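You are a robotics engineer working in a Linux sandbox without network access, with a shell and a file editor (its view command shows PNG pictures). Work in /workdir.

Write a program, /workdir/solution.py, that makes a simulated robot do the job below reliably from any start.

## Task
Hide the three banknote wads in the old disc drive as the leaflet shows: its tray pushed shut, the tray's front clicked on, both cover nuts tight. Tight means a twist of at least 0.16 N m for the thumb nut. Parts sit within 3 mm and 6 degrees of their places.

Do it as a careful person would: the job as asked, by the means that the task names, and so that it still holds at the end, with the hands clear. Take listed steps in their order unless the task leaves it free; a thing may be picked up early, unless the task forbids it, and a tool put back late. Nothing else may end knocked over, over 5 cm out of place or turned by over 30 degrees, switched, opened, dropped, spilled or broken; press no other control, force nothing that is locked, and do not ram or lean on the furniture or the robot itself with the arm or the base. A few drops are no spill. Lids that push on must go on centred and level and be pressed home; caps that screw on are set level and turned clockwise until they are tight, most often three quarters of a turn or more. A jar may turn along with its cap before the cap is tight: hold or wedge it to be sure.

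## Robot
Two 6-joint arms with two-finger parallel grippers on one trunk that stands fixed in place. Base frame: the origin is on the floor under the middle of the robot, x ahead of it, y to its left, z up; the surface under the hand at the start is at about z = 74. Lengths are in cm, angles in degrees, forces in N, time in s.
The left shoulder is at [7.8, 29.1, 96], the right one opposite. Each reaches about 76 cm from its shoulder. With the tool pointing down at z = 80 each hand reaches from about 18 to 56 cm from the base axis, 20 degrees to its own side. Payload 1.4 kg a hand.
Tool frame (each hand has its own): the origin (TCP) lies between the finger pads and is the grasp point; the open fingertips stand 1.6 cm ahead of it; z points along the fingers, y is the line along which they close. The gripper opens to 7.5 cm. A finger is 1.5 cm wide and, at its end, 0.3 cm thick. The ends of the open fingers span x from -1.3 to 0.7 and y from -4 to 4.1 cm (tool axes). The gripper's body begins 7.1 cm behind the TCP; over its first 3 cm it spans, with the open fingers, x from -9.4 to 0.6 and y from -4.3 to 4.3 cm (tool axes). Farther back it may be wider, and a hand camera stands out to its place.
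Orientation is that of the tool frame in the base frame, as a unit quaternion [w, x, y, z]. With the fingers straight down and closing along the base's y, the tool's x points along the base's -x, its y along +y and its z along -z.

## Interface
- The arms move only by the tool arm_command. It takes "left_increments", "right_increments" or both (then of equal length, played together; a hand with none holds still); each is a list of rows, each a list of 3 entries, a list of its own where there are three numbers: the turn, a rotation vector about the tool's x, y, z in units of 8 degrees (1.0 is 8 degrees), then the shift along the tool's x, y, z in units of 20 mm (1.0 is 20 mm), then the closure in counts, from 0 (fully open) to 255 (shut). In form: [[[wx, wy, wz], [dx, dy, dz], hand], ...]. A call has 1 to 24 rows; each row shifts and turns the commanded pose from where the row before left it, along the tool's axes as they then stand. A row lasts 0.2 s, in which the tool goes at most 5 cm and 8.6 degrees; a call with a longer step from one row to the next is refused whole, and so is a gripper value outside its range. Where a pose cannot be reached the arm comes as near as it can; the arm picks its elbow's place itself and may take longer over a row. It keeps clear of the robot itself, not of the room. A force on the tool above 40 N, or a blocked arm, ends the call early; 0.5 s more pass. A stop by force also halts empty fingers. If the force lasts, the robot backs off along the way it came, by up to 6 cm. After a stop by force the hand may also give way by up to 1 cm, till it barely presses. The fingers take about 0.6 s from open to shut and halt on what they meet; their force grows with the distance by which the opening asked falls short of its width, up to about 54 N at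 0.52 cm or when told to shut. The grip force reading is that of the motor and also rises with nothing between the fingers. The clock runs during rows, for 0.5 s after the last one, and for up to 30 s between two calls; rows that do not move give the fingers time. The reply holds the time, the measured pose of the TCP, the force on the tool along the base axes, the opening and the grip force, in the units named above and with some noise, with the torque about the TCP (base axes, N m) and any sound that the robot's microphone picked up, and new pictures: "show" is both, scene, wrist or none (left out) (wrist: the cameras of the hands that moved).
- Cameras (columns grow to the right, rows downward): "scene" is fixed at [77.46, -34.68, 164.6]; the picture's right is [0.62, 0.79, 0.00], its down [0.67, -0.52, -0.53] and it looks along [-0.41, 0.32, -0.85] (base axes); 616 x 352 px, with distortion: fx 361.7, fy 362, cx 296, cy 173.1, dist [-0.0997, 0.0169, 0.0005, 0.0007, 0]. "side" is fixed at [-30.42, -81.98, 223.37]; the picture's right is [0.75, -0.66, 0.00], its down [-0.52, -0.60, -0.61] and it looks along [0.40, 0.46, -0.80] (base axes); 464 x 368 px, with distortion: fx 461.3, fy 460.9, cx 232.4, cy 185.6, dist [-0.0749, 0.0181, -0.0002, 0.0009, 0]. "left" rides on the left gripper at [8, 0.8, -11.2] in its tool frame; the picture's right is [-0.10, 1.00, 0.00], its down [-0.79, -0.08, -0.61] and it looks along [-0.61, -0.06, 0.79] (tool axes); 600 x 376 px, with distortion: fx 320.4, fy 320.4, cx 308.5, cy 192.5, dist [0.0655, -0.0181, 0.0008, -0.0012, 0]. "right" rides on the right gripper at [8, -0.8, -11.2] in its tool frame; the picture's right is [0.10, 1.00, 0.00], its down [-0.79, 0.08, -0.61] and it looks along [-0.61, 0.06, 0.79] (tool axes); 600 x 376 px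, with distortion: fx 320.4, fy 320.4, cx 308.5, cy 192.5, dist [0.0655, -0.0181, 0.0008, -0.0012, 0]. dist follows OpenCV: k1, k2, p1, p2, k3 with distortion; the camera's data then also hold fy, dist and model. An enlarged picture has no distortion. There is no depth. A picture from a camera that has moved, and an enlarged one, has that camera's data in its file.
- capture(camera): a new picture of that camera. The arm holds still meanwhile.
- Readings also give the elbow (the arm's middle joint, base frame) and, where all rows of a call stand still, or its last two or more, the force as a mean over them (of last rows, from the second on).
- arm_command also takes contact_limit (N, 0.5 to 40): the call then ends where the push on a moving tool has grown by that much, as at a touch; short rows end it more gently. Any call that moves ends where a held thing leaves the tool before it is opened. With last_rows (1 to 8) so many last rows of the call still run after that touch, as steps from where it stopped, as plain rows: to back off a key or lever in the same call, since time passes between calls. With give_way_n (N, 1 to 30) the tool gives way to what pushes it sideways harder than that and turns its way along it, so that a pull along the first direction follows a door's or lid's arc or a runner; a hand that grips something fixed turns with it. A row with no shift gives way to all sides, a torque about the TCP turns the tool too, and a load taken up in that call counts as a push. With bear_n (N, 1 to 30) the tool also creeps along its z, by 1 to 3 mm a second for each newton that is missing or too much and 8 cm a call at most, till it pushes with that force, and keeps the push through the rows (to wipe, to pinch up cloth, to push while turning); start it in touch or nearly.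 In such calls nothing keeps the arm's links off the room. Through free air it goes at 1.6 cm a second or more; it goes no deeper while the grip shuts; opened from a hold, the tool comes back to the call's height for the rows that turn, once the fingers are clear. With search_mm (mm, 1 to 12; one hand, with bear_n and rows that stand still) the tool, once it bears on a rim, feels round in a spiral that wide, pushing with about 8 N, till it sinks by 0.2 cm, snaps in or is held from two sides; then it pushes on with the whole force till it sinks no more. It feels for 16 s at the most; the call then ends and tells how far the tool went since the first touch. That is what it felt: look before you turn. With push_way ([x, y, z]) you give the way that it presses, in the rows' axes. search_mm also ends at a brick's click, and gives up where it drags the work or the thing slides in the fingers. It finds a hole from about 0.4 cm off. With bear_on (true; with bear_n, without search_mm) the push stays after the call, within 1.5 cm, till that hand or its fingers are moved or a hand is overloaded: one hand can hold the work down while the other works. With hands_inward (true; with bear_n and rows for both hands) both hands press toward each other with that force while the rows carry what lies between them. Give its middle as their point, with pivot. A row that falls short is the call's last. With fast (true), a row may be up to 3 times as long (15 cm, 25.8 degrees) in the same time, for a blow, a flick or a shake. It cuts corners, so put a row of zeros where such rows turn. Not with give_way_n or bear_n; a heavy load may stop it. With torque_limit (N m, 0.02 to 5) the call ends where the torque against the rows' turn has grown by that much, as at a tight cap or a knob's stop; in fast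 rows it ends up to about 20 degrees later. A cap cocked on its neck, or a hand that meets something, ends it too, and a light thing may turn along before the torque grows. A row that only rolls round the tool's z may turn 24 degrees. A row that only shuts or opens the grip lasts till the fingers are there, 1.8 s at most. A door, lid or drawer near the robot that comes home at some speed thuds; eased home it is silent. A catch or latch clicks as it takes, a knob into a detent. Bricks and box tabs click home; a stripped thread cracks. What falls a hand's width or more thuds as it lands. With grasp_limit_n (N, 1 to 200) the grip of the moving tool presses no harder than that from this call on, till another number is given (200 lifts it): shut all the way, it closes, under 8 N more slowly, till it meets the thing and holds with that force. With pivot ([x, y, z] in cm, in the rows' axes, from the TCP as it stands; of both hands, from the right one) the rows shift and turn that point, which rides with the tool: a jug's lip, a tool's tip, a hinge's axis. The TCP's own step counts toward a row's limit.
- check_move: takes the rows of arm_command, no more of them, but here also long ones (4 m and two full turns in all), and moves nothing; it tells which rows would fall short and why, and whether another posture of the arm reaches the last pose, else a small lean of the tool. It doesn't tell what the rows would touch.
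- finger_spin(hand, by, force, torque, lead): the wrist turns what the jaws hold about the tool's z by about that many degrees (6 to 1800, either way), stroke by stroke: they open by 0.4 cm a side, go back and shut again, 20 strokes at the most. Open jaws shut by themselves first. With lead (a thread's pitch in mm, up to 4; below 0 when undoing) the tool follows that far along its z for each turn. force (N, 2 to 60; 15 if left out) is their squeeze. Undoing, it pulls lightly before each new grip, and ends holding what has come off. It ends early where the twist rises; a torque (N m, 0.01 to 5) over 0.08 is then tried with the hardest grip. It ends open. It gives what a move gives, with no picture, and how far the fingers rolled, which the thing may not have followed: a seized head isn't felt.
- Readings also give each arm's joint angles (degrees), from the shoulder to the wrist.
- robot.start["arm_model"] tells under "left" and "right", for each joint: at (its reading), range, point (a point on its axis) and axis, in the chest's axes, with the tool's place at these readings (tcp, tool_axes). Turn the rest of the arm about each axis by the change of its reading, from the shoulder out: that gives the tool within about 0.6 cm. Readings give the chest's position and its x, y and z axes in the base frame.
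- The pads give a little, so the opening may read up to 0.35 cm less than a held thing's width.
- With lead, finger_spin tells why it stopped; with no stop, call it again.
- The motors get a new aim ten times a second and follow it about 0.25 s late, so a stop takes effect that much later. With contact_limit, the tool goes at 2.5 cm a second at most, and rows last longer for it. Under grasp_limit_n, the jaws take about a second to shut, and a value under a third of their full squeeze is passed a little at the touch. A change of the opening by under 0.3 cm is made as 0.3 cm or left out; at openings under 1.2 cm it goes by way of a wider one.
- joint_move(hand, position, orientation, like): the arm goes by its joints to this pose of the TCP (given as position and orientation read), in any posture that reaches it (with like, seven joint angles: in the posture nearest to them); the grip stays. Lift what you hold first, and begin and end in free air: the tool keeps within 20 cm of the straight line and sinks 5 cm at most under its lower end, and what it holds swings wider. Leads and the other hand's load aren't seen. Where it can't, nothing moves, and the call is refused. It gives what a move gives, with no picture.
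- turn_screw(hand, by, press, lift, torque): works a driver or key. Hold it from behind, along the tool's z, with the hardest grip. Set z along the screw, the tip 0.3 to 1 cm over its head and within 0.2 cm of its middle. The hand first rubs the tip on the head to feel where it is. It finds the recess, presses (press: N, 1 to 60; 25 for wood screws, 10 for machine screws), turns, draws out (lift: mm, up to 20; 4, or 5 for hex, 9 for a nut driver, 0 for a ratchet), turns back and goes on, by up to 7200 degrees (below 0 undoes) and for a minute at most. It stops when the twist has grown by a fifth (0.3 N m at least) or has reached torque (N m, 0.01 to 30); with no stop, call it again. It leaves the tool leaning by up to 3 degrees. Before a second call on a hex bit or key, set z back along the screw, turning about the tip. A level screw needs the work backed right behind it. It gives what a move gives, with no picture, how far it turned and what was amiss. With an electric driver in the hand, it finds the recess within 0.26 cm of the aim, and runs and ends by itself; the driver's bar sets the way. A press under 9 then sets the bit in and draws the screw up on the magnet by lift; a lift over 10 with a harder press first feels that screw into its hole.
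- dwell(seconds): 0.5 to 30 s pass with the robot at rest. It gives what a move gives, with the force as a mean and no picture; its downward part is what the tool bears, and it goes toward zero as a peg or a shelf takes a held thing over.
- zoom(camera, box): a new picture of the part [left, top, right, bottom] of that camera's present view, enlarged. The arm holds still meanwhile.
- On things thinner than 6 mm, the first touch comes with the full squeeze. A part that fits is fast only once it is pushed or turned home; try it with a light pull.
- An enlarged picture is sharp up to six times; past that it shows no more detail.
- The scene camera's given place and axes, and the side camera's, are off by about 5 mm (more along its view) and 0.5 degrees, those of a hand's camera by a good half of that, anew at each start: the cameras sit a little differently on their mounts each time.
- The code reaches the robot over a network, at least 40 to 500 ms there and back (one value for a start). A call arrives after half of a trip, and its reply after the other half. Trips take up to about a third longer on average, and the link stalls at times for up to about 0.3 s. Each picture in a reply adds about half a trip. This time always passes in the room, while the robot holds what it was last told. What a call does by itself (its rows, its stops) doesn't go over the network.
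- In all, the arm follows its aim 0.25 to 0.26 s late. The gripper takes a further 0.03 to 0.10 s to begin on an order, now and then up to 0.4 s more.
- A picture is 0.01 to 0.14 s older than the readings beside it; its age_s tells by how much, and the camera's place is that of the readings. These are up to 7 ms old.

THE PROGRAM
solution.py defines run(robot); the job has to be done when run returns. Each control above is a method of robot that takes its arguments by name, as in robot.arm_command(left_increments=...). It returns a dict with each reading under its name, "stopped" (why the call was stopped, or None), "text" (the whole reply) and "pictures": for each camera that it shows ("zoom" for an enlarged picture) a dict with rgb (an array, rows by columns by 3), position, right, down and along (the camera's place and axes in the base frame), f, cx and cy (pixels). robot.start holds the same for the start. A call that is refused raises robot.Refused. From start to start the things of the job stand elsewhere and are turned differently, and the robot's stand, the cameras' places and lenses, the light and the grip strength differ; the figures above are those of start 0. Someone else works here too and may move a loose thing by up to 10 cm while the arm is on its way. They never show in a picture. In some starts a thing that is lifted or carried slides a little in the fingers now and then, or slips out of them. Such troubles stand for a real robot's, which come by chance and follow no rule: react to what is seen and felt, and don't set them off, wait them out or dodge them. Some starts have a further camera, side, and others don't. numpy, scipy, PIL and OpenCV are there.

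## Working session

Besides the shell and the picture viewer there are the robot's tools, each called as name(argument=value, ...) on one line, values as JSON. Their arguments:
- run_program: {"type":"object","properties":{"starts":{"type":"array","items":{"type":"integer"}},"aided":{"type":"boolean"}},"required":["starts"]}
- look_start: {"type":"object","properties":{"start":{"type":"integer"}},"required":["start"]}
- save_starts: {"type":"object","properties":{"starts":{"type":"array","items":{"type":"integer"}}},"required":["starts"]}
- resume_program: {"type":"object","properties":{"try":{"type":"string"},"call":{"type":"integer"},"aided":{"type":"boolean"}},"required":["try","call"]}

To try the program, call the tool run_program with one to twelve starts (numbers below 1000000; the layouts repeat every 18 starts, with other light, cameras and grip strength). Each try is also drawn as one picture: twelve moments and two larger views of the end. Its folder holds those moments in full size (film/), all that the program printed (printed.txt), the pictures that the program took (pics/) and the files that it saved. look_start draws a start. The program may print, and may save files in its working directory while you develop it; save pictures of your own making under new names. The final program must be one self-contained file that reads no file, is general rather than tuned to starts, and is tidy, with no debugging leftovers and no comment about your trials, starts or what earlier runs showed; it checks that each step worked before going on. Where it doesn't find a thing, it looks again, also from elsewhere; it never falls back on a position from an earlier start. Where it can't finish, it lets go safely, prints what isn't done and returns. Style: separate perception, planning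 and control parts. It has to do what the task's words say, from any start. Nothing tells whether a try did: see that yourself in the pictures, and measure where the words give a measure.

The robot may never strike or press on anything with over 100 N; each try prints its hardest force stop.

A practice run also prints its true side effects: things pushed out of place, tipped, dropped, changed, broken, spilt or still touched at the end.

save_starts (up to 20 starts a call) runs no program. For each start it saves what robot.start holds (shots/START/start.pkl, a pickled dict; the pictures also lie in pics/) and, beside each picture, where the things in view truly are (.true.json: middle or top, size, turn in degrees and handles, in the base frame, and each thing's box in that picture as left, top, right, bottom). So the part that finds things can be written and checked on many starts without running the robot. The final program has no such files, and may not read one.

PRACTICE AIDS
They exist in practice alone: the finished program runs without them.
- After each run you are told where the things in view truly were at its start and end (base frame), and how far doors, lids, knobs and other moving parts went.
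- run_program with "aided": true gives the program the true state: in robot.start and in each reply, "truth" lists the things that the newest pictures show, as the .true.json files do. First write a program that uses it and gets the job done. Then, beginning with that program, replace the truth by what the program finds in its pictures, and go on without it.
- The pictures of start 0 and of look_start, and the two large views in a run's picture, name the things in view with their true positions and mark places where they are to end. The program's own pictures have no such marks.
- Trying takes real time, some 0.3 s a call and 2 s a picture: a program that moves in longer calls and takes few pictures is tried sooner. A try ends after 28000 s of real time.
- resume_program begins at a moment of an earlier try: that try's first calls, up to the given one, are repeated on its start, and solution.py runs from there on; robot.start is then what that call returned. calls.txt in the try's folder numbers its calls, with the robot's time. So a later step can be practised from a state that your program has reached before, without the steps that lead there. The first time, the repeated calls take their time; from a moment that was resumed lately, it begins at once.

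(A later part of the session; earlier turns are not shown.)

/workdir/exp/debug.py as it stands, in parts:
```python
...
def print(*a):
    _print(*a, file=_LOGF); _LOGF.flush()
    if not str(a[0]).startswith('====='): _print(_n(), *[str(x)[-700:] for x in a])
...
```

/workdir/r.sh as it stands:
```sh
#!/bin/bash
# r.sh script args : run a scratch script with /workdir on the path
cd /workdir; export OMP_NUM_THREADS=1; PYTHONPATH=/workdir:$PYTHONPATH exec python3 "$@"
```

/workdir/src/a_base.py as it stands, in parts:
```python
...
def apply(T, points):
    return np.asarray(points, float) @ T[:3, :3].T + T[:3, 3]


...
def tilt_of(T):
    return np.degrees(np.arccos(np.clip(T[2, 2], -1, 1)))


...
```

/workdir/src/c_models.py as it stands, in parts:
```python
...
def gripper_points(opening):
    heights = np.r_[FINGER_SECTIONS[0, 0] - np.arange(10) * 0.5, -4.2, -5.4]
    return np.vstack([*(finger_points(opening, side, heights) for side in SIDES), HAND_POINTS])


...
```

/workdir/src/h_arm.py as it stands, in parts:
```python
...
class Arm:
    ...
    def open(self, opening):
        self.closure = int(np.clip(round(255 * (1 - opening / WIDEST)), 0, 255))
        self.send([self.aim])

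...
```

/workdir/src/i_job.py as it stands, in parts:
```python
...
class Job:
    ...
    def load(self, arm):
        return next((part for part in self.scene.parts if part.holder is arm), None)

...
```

```bash
cd /workdir && awk '$1>=15 && $1<=50' runs/044_start115/log.txt | cut -c1-200; echo ......; awk '$1>=313 && $1<=345' runs/044_start119/log.txt | cut -c1-200;  echo ......; awk '$1>=263 && $1<=305' runs/044_start121/log.txt | cut -c1-200; cat src/h_arm.py
```

```text
  18        settle [-13.47 -13.83 3.43 y-30.0 t142.0] 0.15 -> None (6) [-0.05  0.04 -0.2  -0.09 -0.1   0.15]
  20        look right 0.61 [-0.05 -0.02  0.04 -0.05  0.13 -0.11] front:0.85/78 nut:0.87/35[-14.06 -13.47 -0.03 y-30.0 t0.0] nut:0.75/26
  20        round_up_strays 
  20        round_up_strays  -> False (0) 
  32  regroup 
  33  screw_on thumb nut
  33    tip_over thumb nut
  33      pick thumb nut <right p-38 h-0 w2.3>
  36        look right 0.56 [-0.1   0.1  -0.02  0.06  0.68 -0.03] front:0.75/9 nut:0.83/27[-14.06 -13.51 -0.03 y-90.0 t0.0] nut:0.61/23
  36        round_up_strays 
  36        round_up_strays  -> False (0) 
  38        look right 0.51 [-0.02 -0.02  0.12  0.15 -0.02  0.07] nut:0.89/37[-14.03 -13.48 -0.04 y-90.0 t0.0] nut:0.14/11
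  38        round_up_strays 
  38        round_up_strays  -> False (0) 
  40        settle [-14.03 -14.16 3.40 y-90.0 t142.0] 0.15 -> None (1) [-0.08 -0.02 -0.02  0.13  0.35  0.04]
  42        look right 0.47 [ 0.05 -0.03  0.02  0.03 -0.03  0.03] nut:0.75/38[-14.08 -13.45 -0.05 y-90.0 t0.0] nut:0.12/9
  42        round_up_strays 
  42        round_up_strays  -> False (0) 
  42      pick  -> False (9) 
  42    fetch thumb nut
  42      transfer thumb nut -> (<right p10 h120 w2.3> [-5.20 8.70 4.38 y-120.0 t0.0] True) (0) 
  42      pick thumb nut <right p10 h120 w2.3>
  47        look right 0.64 [-0.03 -0.13 -0.03 -0.57  0.11 -0.06] front:0.78/73 nut:0.78/31[-14.11 -13.49 -0.02 y0.0 t0.0] nut:0.00/25
  47        round_up_strays 
  47          recover thumb nut
  47            view_from [[-18.41 -32.48   0.  ] [-18.41  -6.48   0.  ] [ -9.74 -32.48   0.  ] [ -9.74  -6.48   0.  ]] [-23.73 -19.48  24.14] None
  50              look right 0.54 [ 0.08  0.11 -0.04  0.15 -0.13  0.3 ] card:0.39/51 wad:0.70/98 front:0.86/101 cover:0.56/7 nut:0.73/24[-14.16 -13.50 -0.05 y-0.0 t0.0]
  50            view_from  -> View (3) 
  50            find (View) thumb nut Scene (-14.07 -19.48) (14 21) 5.50 -> True (0) ('[-14.43 -25.19 -0.00 y-0.0 t0.0]', array([ 0.41, -1.39], dtype=float32))
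  50        round_up_strays  -> True (3) 
  50      pick  -> False (8) 
  50      transfer thumb nut -> (<right p10 h120 w2.3> [-5.20 8.70 4.38 y-120.0 t0.0] True) (0) 
  50      pick thumb nut <right p10 h120 w2.3>
......
 313          look right 0.79 [-0.01 -0.02 -0.02 -0.05  0.03  0.08] wad:0.76/64 wad:0.64/36 front:0.78/13 cover:0.80/68 nut:0.82/30 nut:0.76/20[-8.47 13.94 1.15 y119.5 t90.0]
 313      tip_over thumb nut
 313        pick thumb nut <left p0 h180 w2.3>
 317          look left 0.76 [ 0.15  0.03  0.03 -0.13 -0.13  0.32] wad:0.88/24 front:0.64/11 cover:0.89/55 nut:0.72/28 nut:0.75/28[-8.52 14.03 1.12 y119.7 t90.0]
 317          round_up_strays 
 317          round_up_strays  -> False (0) 
 319          look left 0.80 [ 0.04  0.01  0.01 -0.03 -0.11 -0.01] wad:0.94/42 cover:0.90/38 nut:0.70/10 nut:0.80/33[-8.54 14.04 1.12 y119.4 t90.0]
 319          round_up_strays 
 319          round_up_strays  -> False (0) 
 321          settle [-8.98 14.83 3.79 y-60.6 t180.0] 0.15 -> None (1) [ 0.02  0.01  0.04  0.35  0.13 -0.  ]
 323          look left 0.82 [-0.09 -0.06 -0.01 -0.05  0.09 -0.1 ] wad:0.94/42 front:0.64/21 cover:0.94/36 nut:0.85/31 nut:0.85/34[-8.53 14.06 1.12 y119.2 t90.0]
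 323          round_up_strays 
 323          round_up_strays  -> False (0) 
 325          settle [-8.97 14.85 1.99 y-60.8 t180.0] 0.09 2.00 -> None (2) [-0.01 -0.09  0.05  0.   -0.15 -0.24]
 326          shut 60 -> None (1) (2.27, 59.5)
 328          look left 0.77 [ 0.05  0.07  0.    0.12 -0.1   0.08] wad:0.94/42 front:0.47/42 cover:0.92/49 nut:0.86/32 nut*:0.84/24[-8.56 14.10 3.40 y119.0 t89.4]
 328        pick  -> True (15) 
 328        set_down thumb nut [-8.55 14.22 1.16 y120.0 t90.0] [-8.55 14.22 1.16 y120.0 t90.0]
 330          look left 0.79 [-0.05 -0.02  0.   -0.02  0.09 -0.01] wad:0.94/42 front:0.59/38 cover:0.92/47 nut:0.87/32 nut*:0.90/24[-8.89 14.19 2.93 y120.0 t89.6]
 331          settle [-9.02 15.03 2.77 y-59.6 t179.6] 0.15 1.16 3 -> None (1) [ 0.06  0.02 -0.11  0.07 -0.07 -0.2 ]
 339          lower [-9.02 15.03 1.82 y-59.6 t179.6] 0 0.50 -> 0.07 (8) [ 0.08 -0.03 -0.07 -0.31 -0.25 -0.03]
 339          release thumb nut [-8.55 14.22 1.16 y120.0 t90.0]
 342          look left 0.78 [-0.02 -0.04  0.   -0.04 -0.03 -0.09] wad:0.93/38 front:0.52/33 cover:0.92/52 nut:0.85/31 nut:0.82/33[-8.70 14.22 1.16 y120.1 t90.0]
 342      tip_over thumb nut
 342        pick thumb nut <left p0 h180 w2.3>
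 345          look left 0.77 [ 0.06  0.07 -0.01  0.07 -0.04  0.11] wad:0.93/32 front:0.60/9 cover:0.90/57 nut:0.76/25 nut:0.81/27[-8.70 14.21 1.17 y119.9 t90.0]
 345          round_up_strays 
 345          round_up_strays  -> False (0) 
......
 263          look right 0.74 [-0.03  0.05 -0.02 -0.    0.06  0.15] nut:0.80/21[-13.44 -13.90 1.16 y-59.8 t90.0]
 263      tip_over thumb nut
 263        pick thumb nut <right p-38 h-0 w2.3>
 267          look right 0.68 [-0.   -0.01 -0.08 -0.2  -0.15  0.18] front:0.15/33 nut:0.78/19[-13.44 -13.89 1.16 y-59.9 t90.0]
 267          round_up_strays 
 267            recover tray front
 267              view_from [[-18.51 -13.04   0.  ] [-18.51  12.96   0.  ] [ -9.84 -13.04   0.  ] [ -9.84  12.96   0.  ]] [-23.83  -0.04  24.14] None
 270                look left 0.84 [0.   0.06 0.01 0.11 0.02 0.22] wad:0.85/51 card:0.70/45 cover:0.92/42 nut:0.86/24 nut:0.81/25[-13.47 -13.87 1.13 y-59.8 t90.0]
 270              view_from  -> View (3) 
 270              find (View) tray front Scene (-14.18 -0.04) (14 21) 5.50 -> True (0) ('[-13.58 0.04 0.77 y-178.9 t0.0]', array([ 0.13, -0.26], dtype=float32))
 270          round_up_strays  -> True (3) 
 270        pick  -> False (7) 
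 270      tip_over thumb nut
 270        pick thumb nut <right p-38 h-0 w2.3>
 273          look right 0.71 [ 0.08 -0.11 -0.03 -0.15 -0.03 -0.3 ] front:0.63/35 nut:0.79/18[-13.47 -13.84 1.14 y-59.8 t90.0]
 273          round_up_strays 
 273          round_up_strays  -> False (0) 
 276          look right 0.69 [ 0.1  -0.08  0.04 -0.09 -0.07 -0.17] front:0.43/20 nut:0.78/22[-13.45 -13.85 1.14 y-59.8 t90.0]
 276          round_up_strays 
 276          round_up_strays  -> False (0) 
 280          settle [-12.66 -15.22 3.77 y-59.8 t142.0] 0.15 -> None (3) [-0.11  0.08 -0.29 -0.14 -0.01  0.03]
 282          look right FAILED 0.36 [0. 0. 0. 0. 0. 0.] 
 282  regroup 
 283    get_bearings 
 284      find_board 
 285      find_board  -> [53.71 3.45 74.80 y0.3 t0.0] (1) 
 286      look left 0.75 [-0.15  0.1  -0.02 -0.31  0.02  0.11] card:0.54/7 cover:0.93/44
 287      look right 0.68 [-0.01 -0.14 -0.04  0.39  0.19 -0.24] card:0.68/94 cover:0.64/7
 287  screw_on thumb nut
 287    fetch thumb nut
 287      tip_over thumb nut
 287        pick thumb nut <right p-38 h-0 w2.3>
 290          look right 0.67 [-0.01  0.15 -0.05 -0.09 -0.01  0.23] front:0.64/34 nut:0.73/19[-13.44 -13.87 1.14 y-59.9 t90.0]
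 290          round_up_strays 
 290          round_up_strays  -> False (0) 
 293          look right 0.56 [-0.09  0.1   0.01 -0.    0.05  0.22] front:0.43/21 nut:0.75/21[-13.46 -13.90 1.14 y-59.9 t90.0]
 293          round_up_strays 
 293          round_up_strays  -> False (0) 
 299          settle [-12.67 -15.27 3.77 y-59.9 t142.0] 0.15 -> None (5) [ 0.02 -0.13 -0.21 -0.1  -0.04 -0.22]
 301          look right FAILED 0.33 [ 0.  0.  0.  0. -0.  0.] 
 301  regroup 
 302    get_bearings 
 303      find_board 
 304      find_board  -> [53.72 3.44 74.80 y0.2 t0.0] (1) 
 305      look left 0.76 [ 0.01 -0.12 -0.   -0.02  0.02 -0.19] card:0.69/8 cover:0.94/45

# ======================================================================================================================
# Control
# ======================================================================================================================

class Mishap(Exception):
    """Something went otherwise than planned; the step is taken up again from what is then seen."""


class Arm:
    """Moves one arm along joint paths and knows where its tool truly is.

    Each joint's aim leads by the joint's friction. Commands are relative, so the aim is only reckoned; what the arm
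    falls short by in free air, through drift or a load, goes to correct the reckoning.
    """

    PLAY = np.array([0.36, 0.85, 0.6, 0.37, 0.42, 0.38])
    ONSET = np.array([0.18, 0.05, 0.19, 0.22, 0.13, 0.15])
    EFFORT = np.array([0.24, 0.1, 0.24, 0.09, 0.07, 0.03])
    WEIGHTS = np.array([1, 1, 0.6, 0.14, 0.14, 0.2])
    STIFFNESS = np.radians([80, 80, 80, 40, 10, 10])

    def __init__(self, robot, name, world):
        start = robot.start
        chest = pose(start["chest position"], np.transpose(start["chest axes"]))
        self.robot, self.name = robot, name
        self.kinematics = Kinematics(start["arm_model"][name], chest)
        self.filter = PoseFilter(self.kinematics, inverse(world))
        self.snapped, self.barred = False, []
        self._read(start)
        self.aim, self.closure = self.joints, 0

    def _read(self, reply):
        w, *vector = reply[self.name + "_orientation"]
        self.read_pose = pose(reply[self.name + "_position"], Rotation.from_quat([*vector, w]).as_matrix())
        self.joints = self.kinematics.solve(self.read_pose)
        self.opening, self.reply = reply[self.name + "_opening"], reply
        self.snapped |= "snap" in str(reply.get("heard"))

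    @property
    def lean(self):
        return np.clip((self.aim - self.joints) / self.PLAY, -1, 1)

    @property
    def tool(self):
        return self.filter.tool(self.joints, self.lean)

    def jacobian(self, point=(0, 0, 0)):
        """The motion of a point of the tool, along the world's axes, for one degree of each joint."""
        return adjoint(pose(R=self.tool[:3, :3]) @ pose(-np.array(point))) @ self.kinematics.jacobian(self.joints)

    def send(self, aims, pace=1.0, **options):
        """Commands these joint aims one after the other."""
        if np.min(aims, axis=0)[2] < min(self.kinematics.straight_elbow + 7, self.aim[2] - 1):
            raise self.impasse("the pose is out of reach")
        poses, moving = [self.kinematics.forward(self.aim)], abs(np.subtract(aims, self.aim)).max() > 0.5
        for aim in np.clip(aims, *(self.kinematics.limits + (0.7, -0.7)).T):
            twist = twist_between(poses[-1], self.kinematics.forward(aim))
            count = int(max(np.linalg.norm(twist[:3]) / 3.5, np.linalg.norm(twist[3:]) / 7) / pace) + 1
            poses += list(self.kinematics.forward(np.linspace(self.aim, aim, count + 1)[1:]))
            self.aim = aim
        twists = [twist_between(a, b) for a, b in zip(poses, poses[1:])]
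        rows = [[list(twist[3:] / 8), list(twist[:3] / 2), self.closure] for twist in twists]
        for first in range(0, len(rows), 24):
            self._read(self.robot.arm_command(**{self.name + "_increments": rows[first:first + 24]}, **options))
            stopped, short = self.reply["stopped"], "out of reach" in self.reply["text"]
            if stopped or short:
                self.aim = self.joints
            if stopped or (short and moving):
                raise Mishap(stopped) if stopped else self.impasse("the arm fell short")

    def impasse(self, reason):
        """A mishap that makes later plans keep away from the present posture."""
        self.barred.append(self.joints)
        return Mishap(reason)

    def lead(self, step):
        """How far ahead of a joint its aim must lie for it to make this step."""
        return self.PLAY * np.tanh(step / self.ONSET)

    def _adapt(self, wanted, most):
        """Takes a share of what the joints are short of off the reckoned aim, more of a large lag. Returns the change."""
        size = np.linalg.norm(self.WEIGHTS * (self.jacobian() @ (wanted - self.joints)))
        change = (self.joints - wanted) * np.clip(size - 0.1, 0.25, most) / max(1.0, size)
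        self.aim = self.aim + change
        return change

    def follow(self, tools, pace=1.0, free=True, **options):
        """Goes through these tool poses as far as it reaches; free tells that nothing is touched at their end."""
        postures = self.kinematics.solve(self.kinematics.forward(self.filter.joints(np.array(tools))), bend=12)
        aims, drift = [], 0.0
        for step, posture in zip(np.diff(np.vstack([self.joints, postures]), axis=0), postures):
            drift = 0.5 * drift + step
            aims.append(posture + self.lead(drift))
        self.send(aims, pace, **options)
        if free:
            self._adapt(postures[-1], 0.8)

    def glide(self, target, pace=1.0):
        self.follow(line(self.tool, target, 1.5 * pace), pace)

    def nudge(self, offset, wrench=np.zeros(6)):
        """A small move along the world's axes with a force (N) and a torque (N m). Returns the posture meant."""
        J = self.jacobian()
        weighted = J * self.WEIGHTS[:, None]
        effort = self.EFFORT * np.exp(-np.linalg.norm(offset * self.WEIGHTS) / 0.4)
        step = np.linalg.solve(weighted.T @ weighted + np.diag(effort ** 2 + 1e-6), weighted.T @ (offset * self.WEIGHTS))
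        torques = self.jacobian(PAD_MIDDLE).T @ np.r_[np.degrees(wrench[:3]) / 100, wrench[3:]]
        wanted = self.joints + step
        self.send([wanted + self.lead(step) + torques / self.STIFFNESS])
        return wanted

    @staticmethod
    def aside(offset, radius):
        """How far an offset moves the rim of a thing with this radius sideways."""
        return np.hypot(np.hypot(*offset[:2]), radius * np.radians(offset[5]))

    def settle(self, target, within=0.06, radius=3.0, tries=10):
        """Brings the tool to a nearby pose, as closely as it can in so many tries."""
        if np.linalg.norm(offset_between(self.tool, target)[:2]) > 2:
            self.glide(target, 0.5)
        adapted = np.zeros(6)
        for count in range(11):
            offset = offset_between(self.tool, target)
            upright = abs(offset[2]) + radius * np.radians(np.hypot(*offset[3:5]))
            if self.aside(offset, radius) < within and upright < 2.2 * within:
                return
            if count >= tries and np.linalg.norm(offset[:3]) < 0.45:
                return
            if np.linalg.norm(offset[:2]) > 2.5:
                break
            offset[2] = max(offset[2], 0.7 * offset[2] - 0.15)
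            adapted += self._adapt(self.nudge(offset), 0.25)
        self.aim = self.aim - adapted
        self.relax()
        raise self.impasse("the hand does not get where it should be")

    def lower(self, target, radius, within=0.08):
        """Sinks toward target in short steps, each only while over it, till it is there or blocked.

        Returns the height that is left.
        """
        stalls, push = 0, np.zeros(6)
        for count in range(24):
            offset = offset_between(self.tool, target)
            if offset[2] > -0.03 or stalls >= 5:
                break
            over = self.aside(offset, radius) < within * 1.04 ** count
            if stalls:
                push[:3] = *np.clip(0.7 * push[:2] + 6 * offset[:2], -3, 3), -0.4 * stalls
            offset[2] = max(offset[2] - 0.05, -0.3 if over or stalls else -0.02)
            height = self.tool[2, 3]
            self.nudge(offset, push * (stalls > 0))
            if self.tool[2, 3] < height - 0.08:
                stalls = 0
            elif offset[2] < -0.05:
                stalls += 1
        return self.tool[2, 3] - target[2, 3]

    def push(self, target, way, most, stride=0.5):
        """Pushes toward target along a way, harder while nothing yields, up to most newtons or a snap.

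        Returns the distance that is left.
        """
        force, way, snapped = 0.0, np.array(way, float), self.snapped
        for _ in range(80):
            offset = offset_between(self.tool, target)
            left = offset[:3] @ way
            if left < 0.03 or force > most or self.snapped != snapped:
                break
            step = min(left, stride)
            offset[:3] -= way * (left - step)
            self.nudge(offset, np.r_[way * force, 0, 0, 0])
            gone = left - offset_between(self.tool, target)[:3] @ way
            force = max(0.0, force + (1.0 + 0.12 * force) * np.clip(1 - gone / step, -1, 1))
        return left

    def bear(self, target, sink, press, torque=0.0):
        """Steps toward target in all but height, sinking a little, pressing down and twisting clockwise."""
        offset = offset_between(self.tool, target)
        offset[2] = -sink
        self.nudge(offset, np.array([0, 0, -press, 0, 0, -torque]))

    def is_tied(self):
        """Whether what the hand holds stays down under a light pull."""
        start = self.tool
        for pull in (0, 1.5, 2.5, 3):
            self.bear(start, -0.13, -pull)
            if self.tool[2, 3] > start[2, 3] + 0.35:
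                return False
        self.relax()
        return True

    def turn_against(self, tools, torque):
        """Goes through these tool poses till the twist against them has grown by torque. Returns whether it did."""
        try:
            self.follow(tools, free=False, torque_limit=torque)
        except Mishap:
            return True
        return self.twist_about(apply(self.tool, PAD_MIDDLE)) > torque + 0.1

    def wring(self, point, enough):
        """Twists clockwise about the vertical through point, harder and harder. Returns the twist that is withstood."""
        start, angle, twists = self.tool, 0.0, [0.0, 0.0]
        for torque in np.minimum(np.arange(0.25, 0.8, 0.03), 0.55):
            self.bear(flat_pose(*point, angle - 1) @ pose(-point) @ start, 0.02, 2, torque)
            angle = offset_between(start, self.tool)[5]
            twists.append(self.twist_about(point))
            if np.mean(twists[-3:]) > enough or angle < -45:
                break
        return np.mean(twists[-3:])

    def twist_about(self, point):
        """The torque on the tool about the vertical through this point."""
        force, torque = (np.array(self.reply[self.name + kind]) for kind in ("_contact_force", "_wrist_torque"))
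        return torque[2] + np.cross(self.tool[:3, 3] - point, self.filter.base[:3, :3] @ force)[2] / 100

    def relax(self):
        self.send([self.joints])

    def open(self, opening):
        self.closure = int(np.clip(round(255 * (1 - opening / WIDEST)), 0, 255))
        self.send([self.aim])

    def shut(self, squeeze):
        self.closure = 255
        self.send([self.aim], grasp_limit_n=squeeze)

    def picture(self):
        """A picture from the hand's camera, with fresh readings. The joints' leads are eased so that none slips later."""
        self.send([self.aim - 0.5 * self.lean * self.PLAY], show="wrist")
        return self.reply["pictures"][self.name]
```

```bash
cd /workdir && cat show.py | head -40; ./r.sh show.py 044_start121 276 282 301 && cp v/a.png v/a1.png; ./r.sh show.py 044_start110 229 && cp v/a.png v/a2.png;  ./r.sh show.py 044_start115 38 42 && cp v/a.png v/a3.png; python3 - <<'EOF'
import cv2,numpy as np
ims=[cv2.imread(f'/workdir/v/a{i}.png') for i in (1,2,3)];print([i.shape for i in ims])
W=max(i.shape[1] for i in ims);cv2.imwrite('/workdir/v/a.png',np.vstack([np.pad(i,((0,0),(0,W-i.shape[1]),(0,0))) for i in ims]))
EOF
cat > v/p1.py <<'EOF'
from dev import *
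for run,lo,hi in (('044_start110',84,97),('044_start110',136,149),('044_start115',20,33),('044_start119',190,205)):
    R=pickle.load(open(f'runs/{run}/rec.pkl','rb'))
    for n,name,T,q,aim,op in R['path']:
        if lo<=n<=hi:
            r=R['calls'][n-1][2];P=apply(T,gripper_points(op))
            print(run,n,name,T[:3,3],'tilt %.1f'%tilt_of(T),'low %.2f'%P[:,2].min(),aim-q,r[name+'_contact_force'])
EOF
./r.sh v/p1.py
```

```text
# show.py run [call numbers of looks...] : overlay sheet v/a.png
from dev import *
import argparse
ap=argparse.ArgumentParser();ap.add_argument('run');ap.add_argument('n',nargs='*',type=int);ap.add_argument('-s',type=float,default=1);ap.add_argument('-c',type=int,default=3);ap.add_argument('-b',nargs=4,type=int);ap.add_argument('-p',action='store_true')
A=ap.parse_args()
R=pickle.load(open(f'runs/{A.run}/rec.pkl','rb'));ims=[];names=[];P=make_parts()
for L in R['log']:
    if L['n'] not in A.n: continue
    pic=(R['calls'][L['k']][2] if L['k']>=0 else R['start'])['pictures'][L['arm']]
    v=View(pic,L['carrier'],L['mount']);v.hide_gripper(L['opening']);S=Scene([]);S.tray_out=L['tray']
    im=overlay(v,[] if A.p else S.fixed()+[Body(P[i].shape,T,held=h) for i,T,h,m,s in L['notes']],s=A.s,mask=not A.p)
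    if A.b: b=(np.array(A.b)*A.s).astype(int);im=im[b[1]:b[3],b[0]:b[2]]
    ims.append(im);names.append(L['n'])
sheet(ims,min(A.c,len(ims)),names=names)
[(376, 1800, 3), (376, 600, 3), (376, 1200, 3)]
044_start110 84 right [-13.91 -25.15   2.85] tilt 140.7 low 1.37 [ 0.1   0.51  0.07 -1.6   0.03  0.15] [-2.7, -1.4, 7.0]
044_start110 85 right [-13.9  -25.1    2.77] tilt 140.7 low 1.29 [ 0.23  1.22  1.2  -2.56 -0.36  0.43] [-1.9, -2.8, 10.7]
044_start110 86 right [-13.86 -25.17   2.76] tilt 141.0 low 1.28 [ 0.3   1.5   0.99 -2.28  0.07  0.32] [0.9, -0.4, 12.1]
044_start110 87 right [-13.86 -25.1    2.7 ] tilt 141.0 low 1.22 [ 0.26  1.39  1.03 -2.26 -0.4   0.29] [-1.1, -2.5, 12.0]
044_start110 88 right [-13.87 -25.14   2.7 ] tilt 141.0 low 1.22 [ 0.29  1.45  0.97 -2.24 -0.03  0.17] [-1.8, -1.6, 12.0]
044_start110 89 right [-13.86 -25.11   2.66] tilt 141.0 low 1.18 [ 0.36  1.36  1.03 -2.23 -0.11  0.34] [-3.4, -2.4, 14.0]
044_start110 90 right [-13.79 -25.13   2.61] tilt 141.2 low 1.13 [ 0.31  1.42  1.02 -2.03  0.14  0.38] [-1.7, -2.6, 14.3]
044_start110 91 right [-13.78 -25.11   2.58] tilt 141.2 low 1.09 [ 0.26  1.39  1.05 -2.02 -0.14  0.47] [0.0, -3.2, 15.1]
044_start110 92 right [-13.79 -25.13   2.56] tilt 141.2 low 1.07 [ 0.3   1.42  0.99 -1.96  0.19  0.52] [-2.3, -1.5, 15.5]
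044_start110 93 right [-13.81 -25.13   2.56] tilt 141.2 low 1.07 [ 0.32  1.46  0.9  -1.92  0.1   0.53] [-1.3, -3.1, 15.7]
044_start110 94 right [-13.8  -25.12   2.53] tilt 141.2 low 1.04 [ 0.31  1.37  0.97 -1.94  0.12  0.52] [-0.5, -3.4, 17.4]
044_start110 95 right [-13.81 -25.13   2.52] tilt 141.2 low 1.03 [ 0.31  1.41  0.91 -1.89  0.14  0.52] [-1.4, -2.1, 17.0]
044_start110 96 right [-13.91 -25.1    2.85] tilt 140.9 low 1.35 [ 0.05  0.39 -0.09 -0.53  0.17  0.11] [0.5, -1.2, 6.8]
044_start110 97 right [-12.56 -25.06   8.24] tilt 147.1 low 6.70 [-0.06 -0.6  -3.05  5.45  0.35 -0.24] [2.2, -0.7, -0.5]
044_start110 136 left [-12.4   13.32   2.92] tilt 141.8 low 1.43 [-0.03  1.    0.23 -0.94 -0.1   0.07] [-3.0, 0.6, 4.5]
044_start110 137 left [-12.32  13.3    2.9 ] tilt 141.7 low 1.41 [-0.16  1.86  0.57 -1.19  0.65  0.27] [-1.3, 0.7, 8.6]
044_start110 138 left [-12.35  13.27   2.9 ] tilt 141.7 low 1.41 [-0.04  1.88  0.5  -1.24  0.76  0.01] [-2.0, 1.8, 9.5]
044_start110 139 left [-12.34  13.28   2.89] tilt 141.7 low 1.40 [-0.09  1.83  0.56 -1.29  0.76  0.21] [-1.4, 1.7, 9.6]
044_start110 140 left [-12.35  13.3    2.87] tilt 141.7 low 1.38 [-0.05  1.84  0.56 -1.23  0.76  0.32] [-3.4, 1.0, 10.7]
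044_start110 141 left [-12.33  13.3    2.87] tilt 141.7 low 1.38 [-0.    1.83  0.55 -1.27  0.76  0.37] [-3.4, 0.8, 10.4]
044_start110 142 left [-12.35  13.26   2.86] tilt 141.7 low 1.37 [-0.04  1.84  0.53 -1.17  0.77  0.29] [-2.8, 1.4, 12.3]
044_start110 143 left [-12.32  13.29   2.85] tilt 141.7 low 1.36 [-0.09  1.76  0.61 -1.29  0.76  0.24] [-4.2, 1.6, 13.1]
044_start110 144 left [-12.36  13.27   2.85] tilt 141.7 low 1.36 [-0.05  1.85  0.56 -1.14  0.76  0.29] [-4.1, 1.7, 15.0]
044_start110 145 left [-12.33  13.28   2.85] tilt 141.6 low 1.36 [-0.06  1.7   0.65 -1.37  0.87  0.28] [-4.6, 1.0, 15.7]
044_start110 146 left [-12.34  13.26   2.85] tilt 141.6 low 1.35 [ 0.    1.74  0.69 -1.21  0.87  0.27] [-4.3, 1.6, 16.4]
044_start110 147 left [-12.34  13.26   2.85] tilt 141.6 low 1.35 [-0.05  1.74  0.68 -1.24  0.87  0.16] [-4.1, 1.4, 15.7]
044_start110 148 left [-12.26  13.2    3.05] tilt 141.7 low 1.54 [-0.05  0.29  0.11 -0.13  0.06  0.04] [-0.3, -0.4, 0.4]
044_start110 149 left [-12.1   13.26  10.99] tilt 141.8 low 9.47 [ 0.14 -0.96 -0.37  0.42 -0.04  0.21] [-0.7, 0.2, -0.9]
044_start115 20 right [-13.33 -13.81   3.26] tilt 141.7 low 1.77 [ 0.05  0.95 -0.02 -0.88  0.06  0.11] [-0.3, -1.8, 11.4]
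044_start115 21 right [-13.34 -13.86   3.23] tilt 141.7 low 1.74 [ 0.43  2.22  1.22 -2.69  0.25  0.2 ] [-0.1, -3.9, 18.3]
044_start115 22 right [-13.35 -13.86   3.22] tilt 141.6 low 1.74 [ 0.6   2.28  1.17 -2.65  0.49  0.29] [0.1, -4.4, 20.0]
044_start115 23 right [-13.35 -13.84   3.22] tilt 141.6 low 1.74 [ 0.64  2.33  1.06 -2.54  0.65  0.29] [-0.4, -4.1, 21.7]
044_start115 24 right [-13.36 -13.82   3.2 ] tilt 141.6 low 1.72 [ 0.62  2.32  1.01 -2.48  0.71  0.14] [0.4, -4.9, 23.2]
044_start115 25 right [-13.36 -13.78   3.17] tilt 141.6 low 1.68 [ 0.59  2.28  0.99 -2.4   0.82  0.1 ] [-0.9, -6.2, 25.6]
044_start115 26 right [-13.35 -13.76   3.18] tilt 141.6 low 1.68 [ 0.59  2.3   0.97 -2.36  0.93  0.14] [-1.0, -5.4, 27.6]
044_start115 27 right [-13.36 -13.76   3.18] tilt 141.4 low 1.70 [ 0.58  2.19  1.12 -2.57  0.9   0.19] [-2.1, -6.0, 28.5]
044_start115 28 right [-13.41 -13.77   3.13] tilt 140.9 low 1.65 [ 0.58  1.64  1.61 -3.16  0.95  0.17] [-1.5, -6.6, 29.6]
044_start115 29 right [-13.45 -13.79   3.12] tilt 140.7 low 1.64 [ 0.59  1.53  1.63 -3.29  0.98  0.4 ] [-0.6, -6.4, 29.7]
044_start115 30 right [-13.61 -13.79   3.06] tilt 140.5 low 1.57 [ 0.59  1.53  1.26 -3.12  1.04  0.42] [-0.8, -5.4, 31.4]
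044_start115 31 right [-13.65 -13.81   2.98] tilt 140.4 low 1.50 [ 0.59  1.38  1.29 -3.18  1.04  0.42] [-2.4, -6.7, 31.3]
044_start115 32 right [-13.36 -13.75   3.55] tilt 140.2 low 2.08 [ 0.2   0.38  0.79 -1.13  0.39  0.41] [-1.4, -1.1, 9.6]
044_start115 33 right [-13.46 -13.7    9.09] tilt 140.4 low 7.59 [-0.02 -2.6  -2.28  4.33  0.5   0.5 ] [0.9, 0.0, -1.7]
044_start119 190 right [-13.35 -19.74   3.37] tilt 142.2 low 1.87 [0.08 0.9  0.16 0.39 0.87 0.18] [1.6, -0.2, 4.1]
044_start119 191 right [-13.37 -19.85   2.56] tilt 141.9 low 1.07 [ 0.05  1.58 -0.14 -1.56  0.43 -0.07] [-1.0, 1.9, 7.4]
044_start119 192 right [-13.37 -19.85   2.57] tilt 141.9 low 1.08 [ 0.07  0.94 -0.13 -1.02  0.3   0.03] [-1.5, 0.8, 7.5]
044_start119 193 right [-13.37 -19.83   2.57] tilt 141.9 low 1.08 [-0.14  1.92  0.84 -1.65  0.53  0.07] [2.1, 0.3, 11.0]
044_start119 194 right [-13.37 -19.82   2.56] tilt 141.9 low 1.08 [-0.14  1.91  0.79 -1.66  0.46 -0.19] [1.0, 1.0, 12.4]
044_start119 195 right [-13.38 -19.84   2.54] tilt 141.9 low 1.05 [-0.13  1.89  0.77 -1.62  0.51  0.02] [1.5, -0.1, 11.8]
044_start119 196 right [-13.39 -19.84   2.53] tilt 142.0 low 1.05 [-0.1   1.91  0.72 -1.6   0.45  0.34] [-0.1, 0.7, 13.5]
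044_start119 197 right [-13.38 -19.89   2.55] tilt 141.9 low 1.06 [-0.06  1.87  0.81 -1.71  0.36  0.4 ] [-0.1, 1.0, 14.0]
044_start119 198 right [-13.38 -19.88   2.54] tilt 141.9 low 1.05 [ 0.07  1.88  0.83 -1.65  0.39  0.59] [0.8, 0.8, 15.9]
044_start119 199 right [-13.38 -19.87   2.53] tilt 141.8 low 1.04 [ 0.07  1.74  0.96 -1.8   0.45  0.57] [0.3, 0.6, 16.2]
044_start119 200 right [-13.37 -19.86   2.51] tilt 141.8 low 1.02 [ 0.04  1.74  0.97 -1.74  0.49  0.54] [0.3, -0.7, 18.5]
044_start119 201 right [-13.38 -19.86   2.51] tilt 141.9 low 1.02 [ 0.03  1.87  0.82 -1.59  0.55  0.71] [0.5, 0.7, 17.4]
044_start119 202 right [-13.38 -19.87   2.5 ] tilt 141.7 low 1.00 [ 0.11  1.68  0.97 -1.77  0.66  0.82] [1.0, -0.7, 20.3]
044_start119 203 right [-13.36 -19.89   2.5 ] tilt 141.6 low 1.00 [ 0.23  1.58  1.14 -1.89  0.69  0.83] [-1.2, -0.8, 20.5]
044_start119 204 right [-13.33 -19.81   2.74] tilt 141.5 low 1.25 [-0.13  0.24  0.14 -0.49  0.04  0.01] [-2.4, 1.6, 4.0]
044_start119 205 right [-13.4  -19.83  10.12] tilt 141.7 low 8.61 [-0.38 -1.78 -1.05  1.77 -1.04 -0.66] [0.0, 0.4, -2.1]
```

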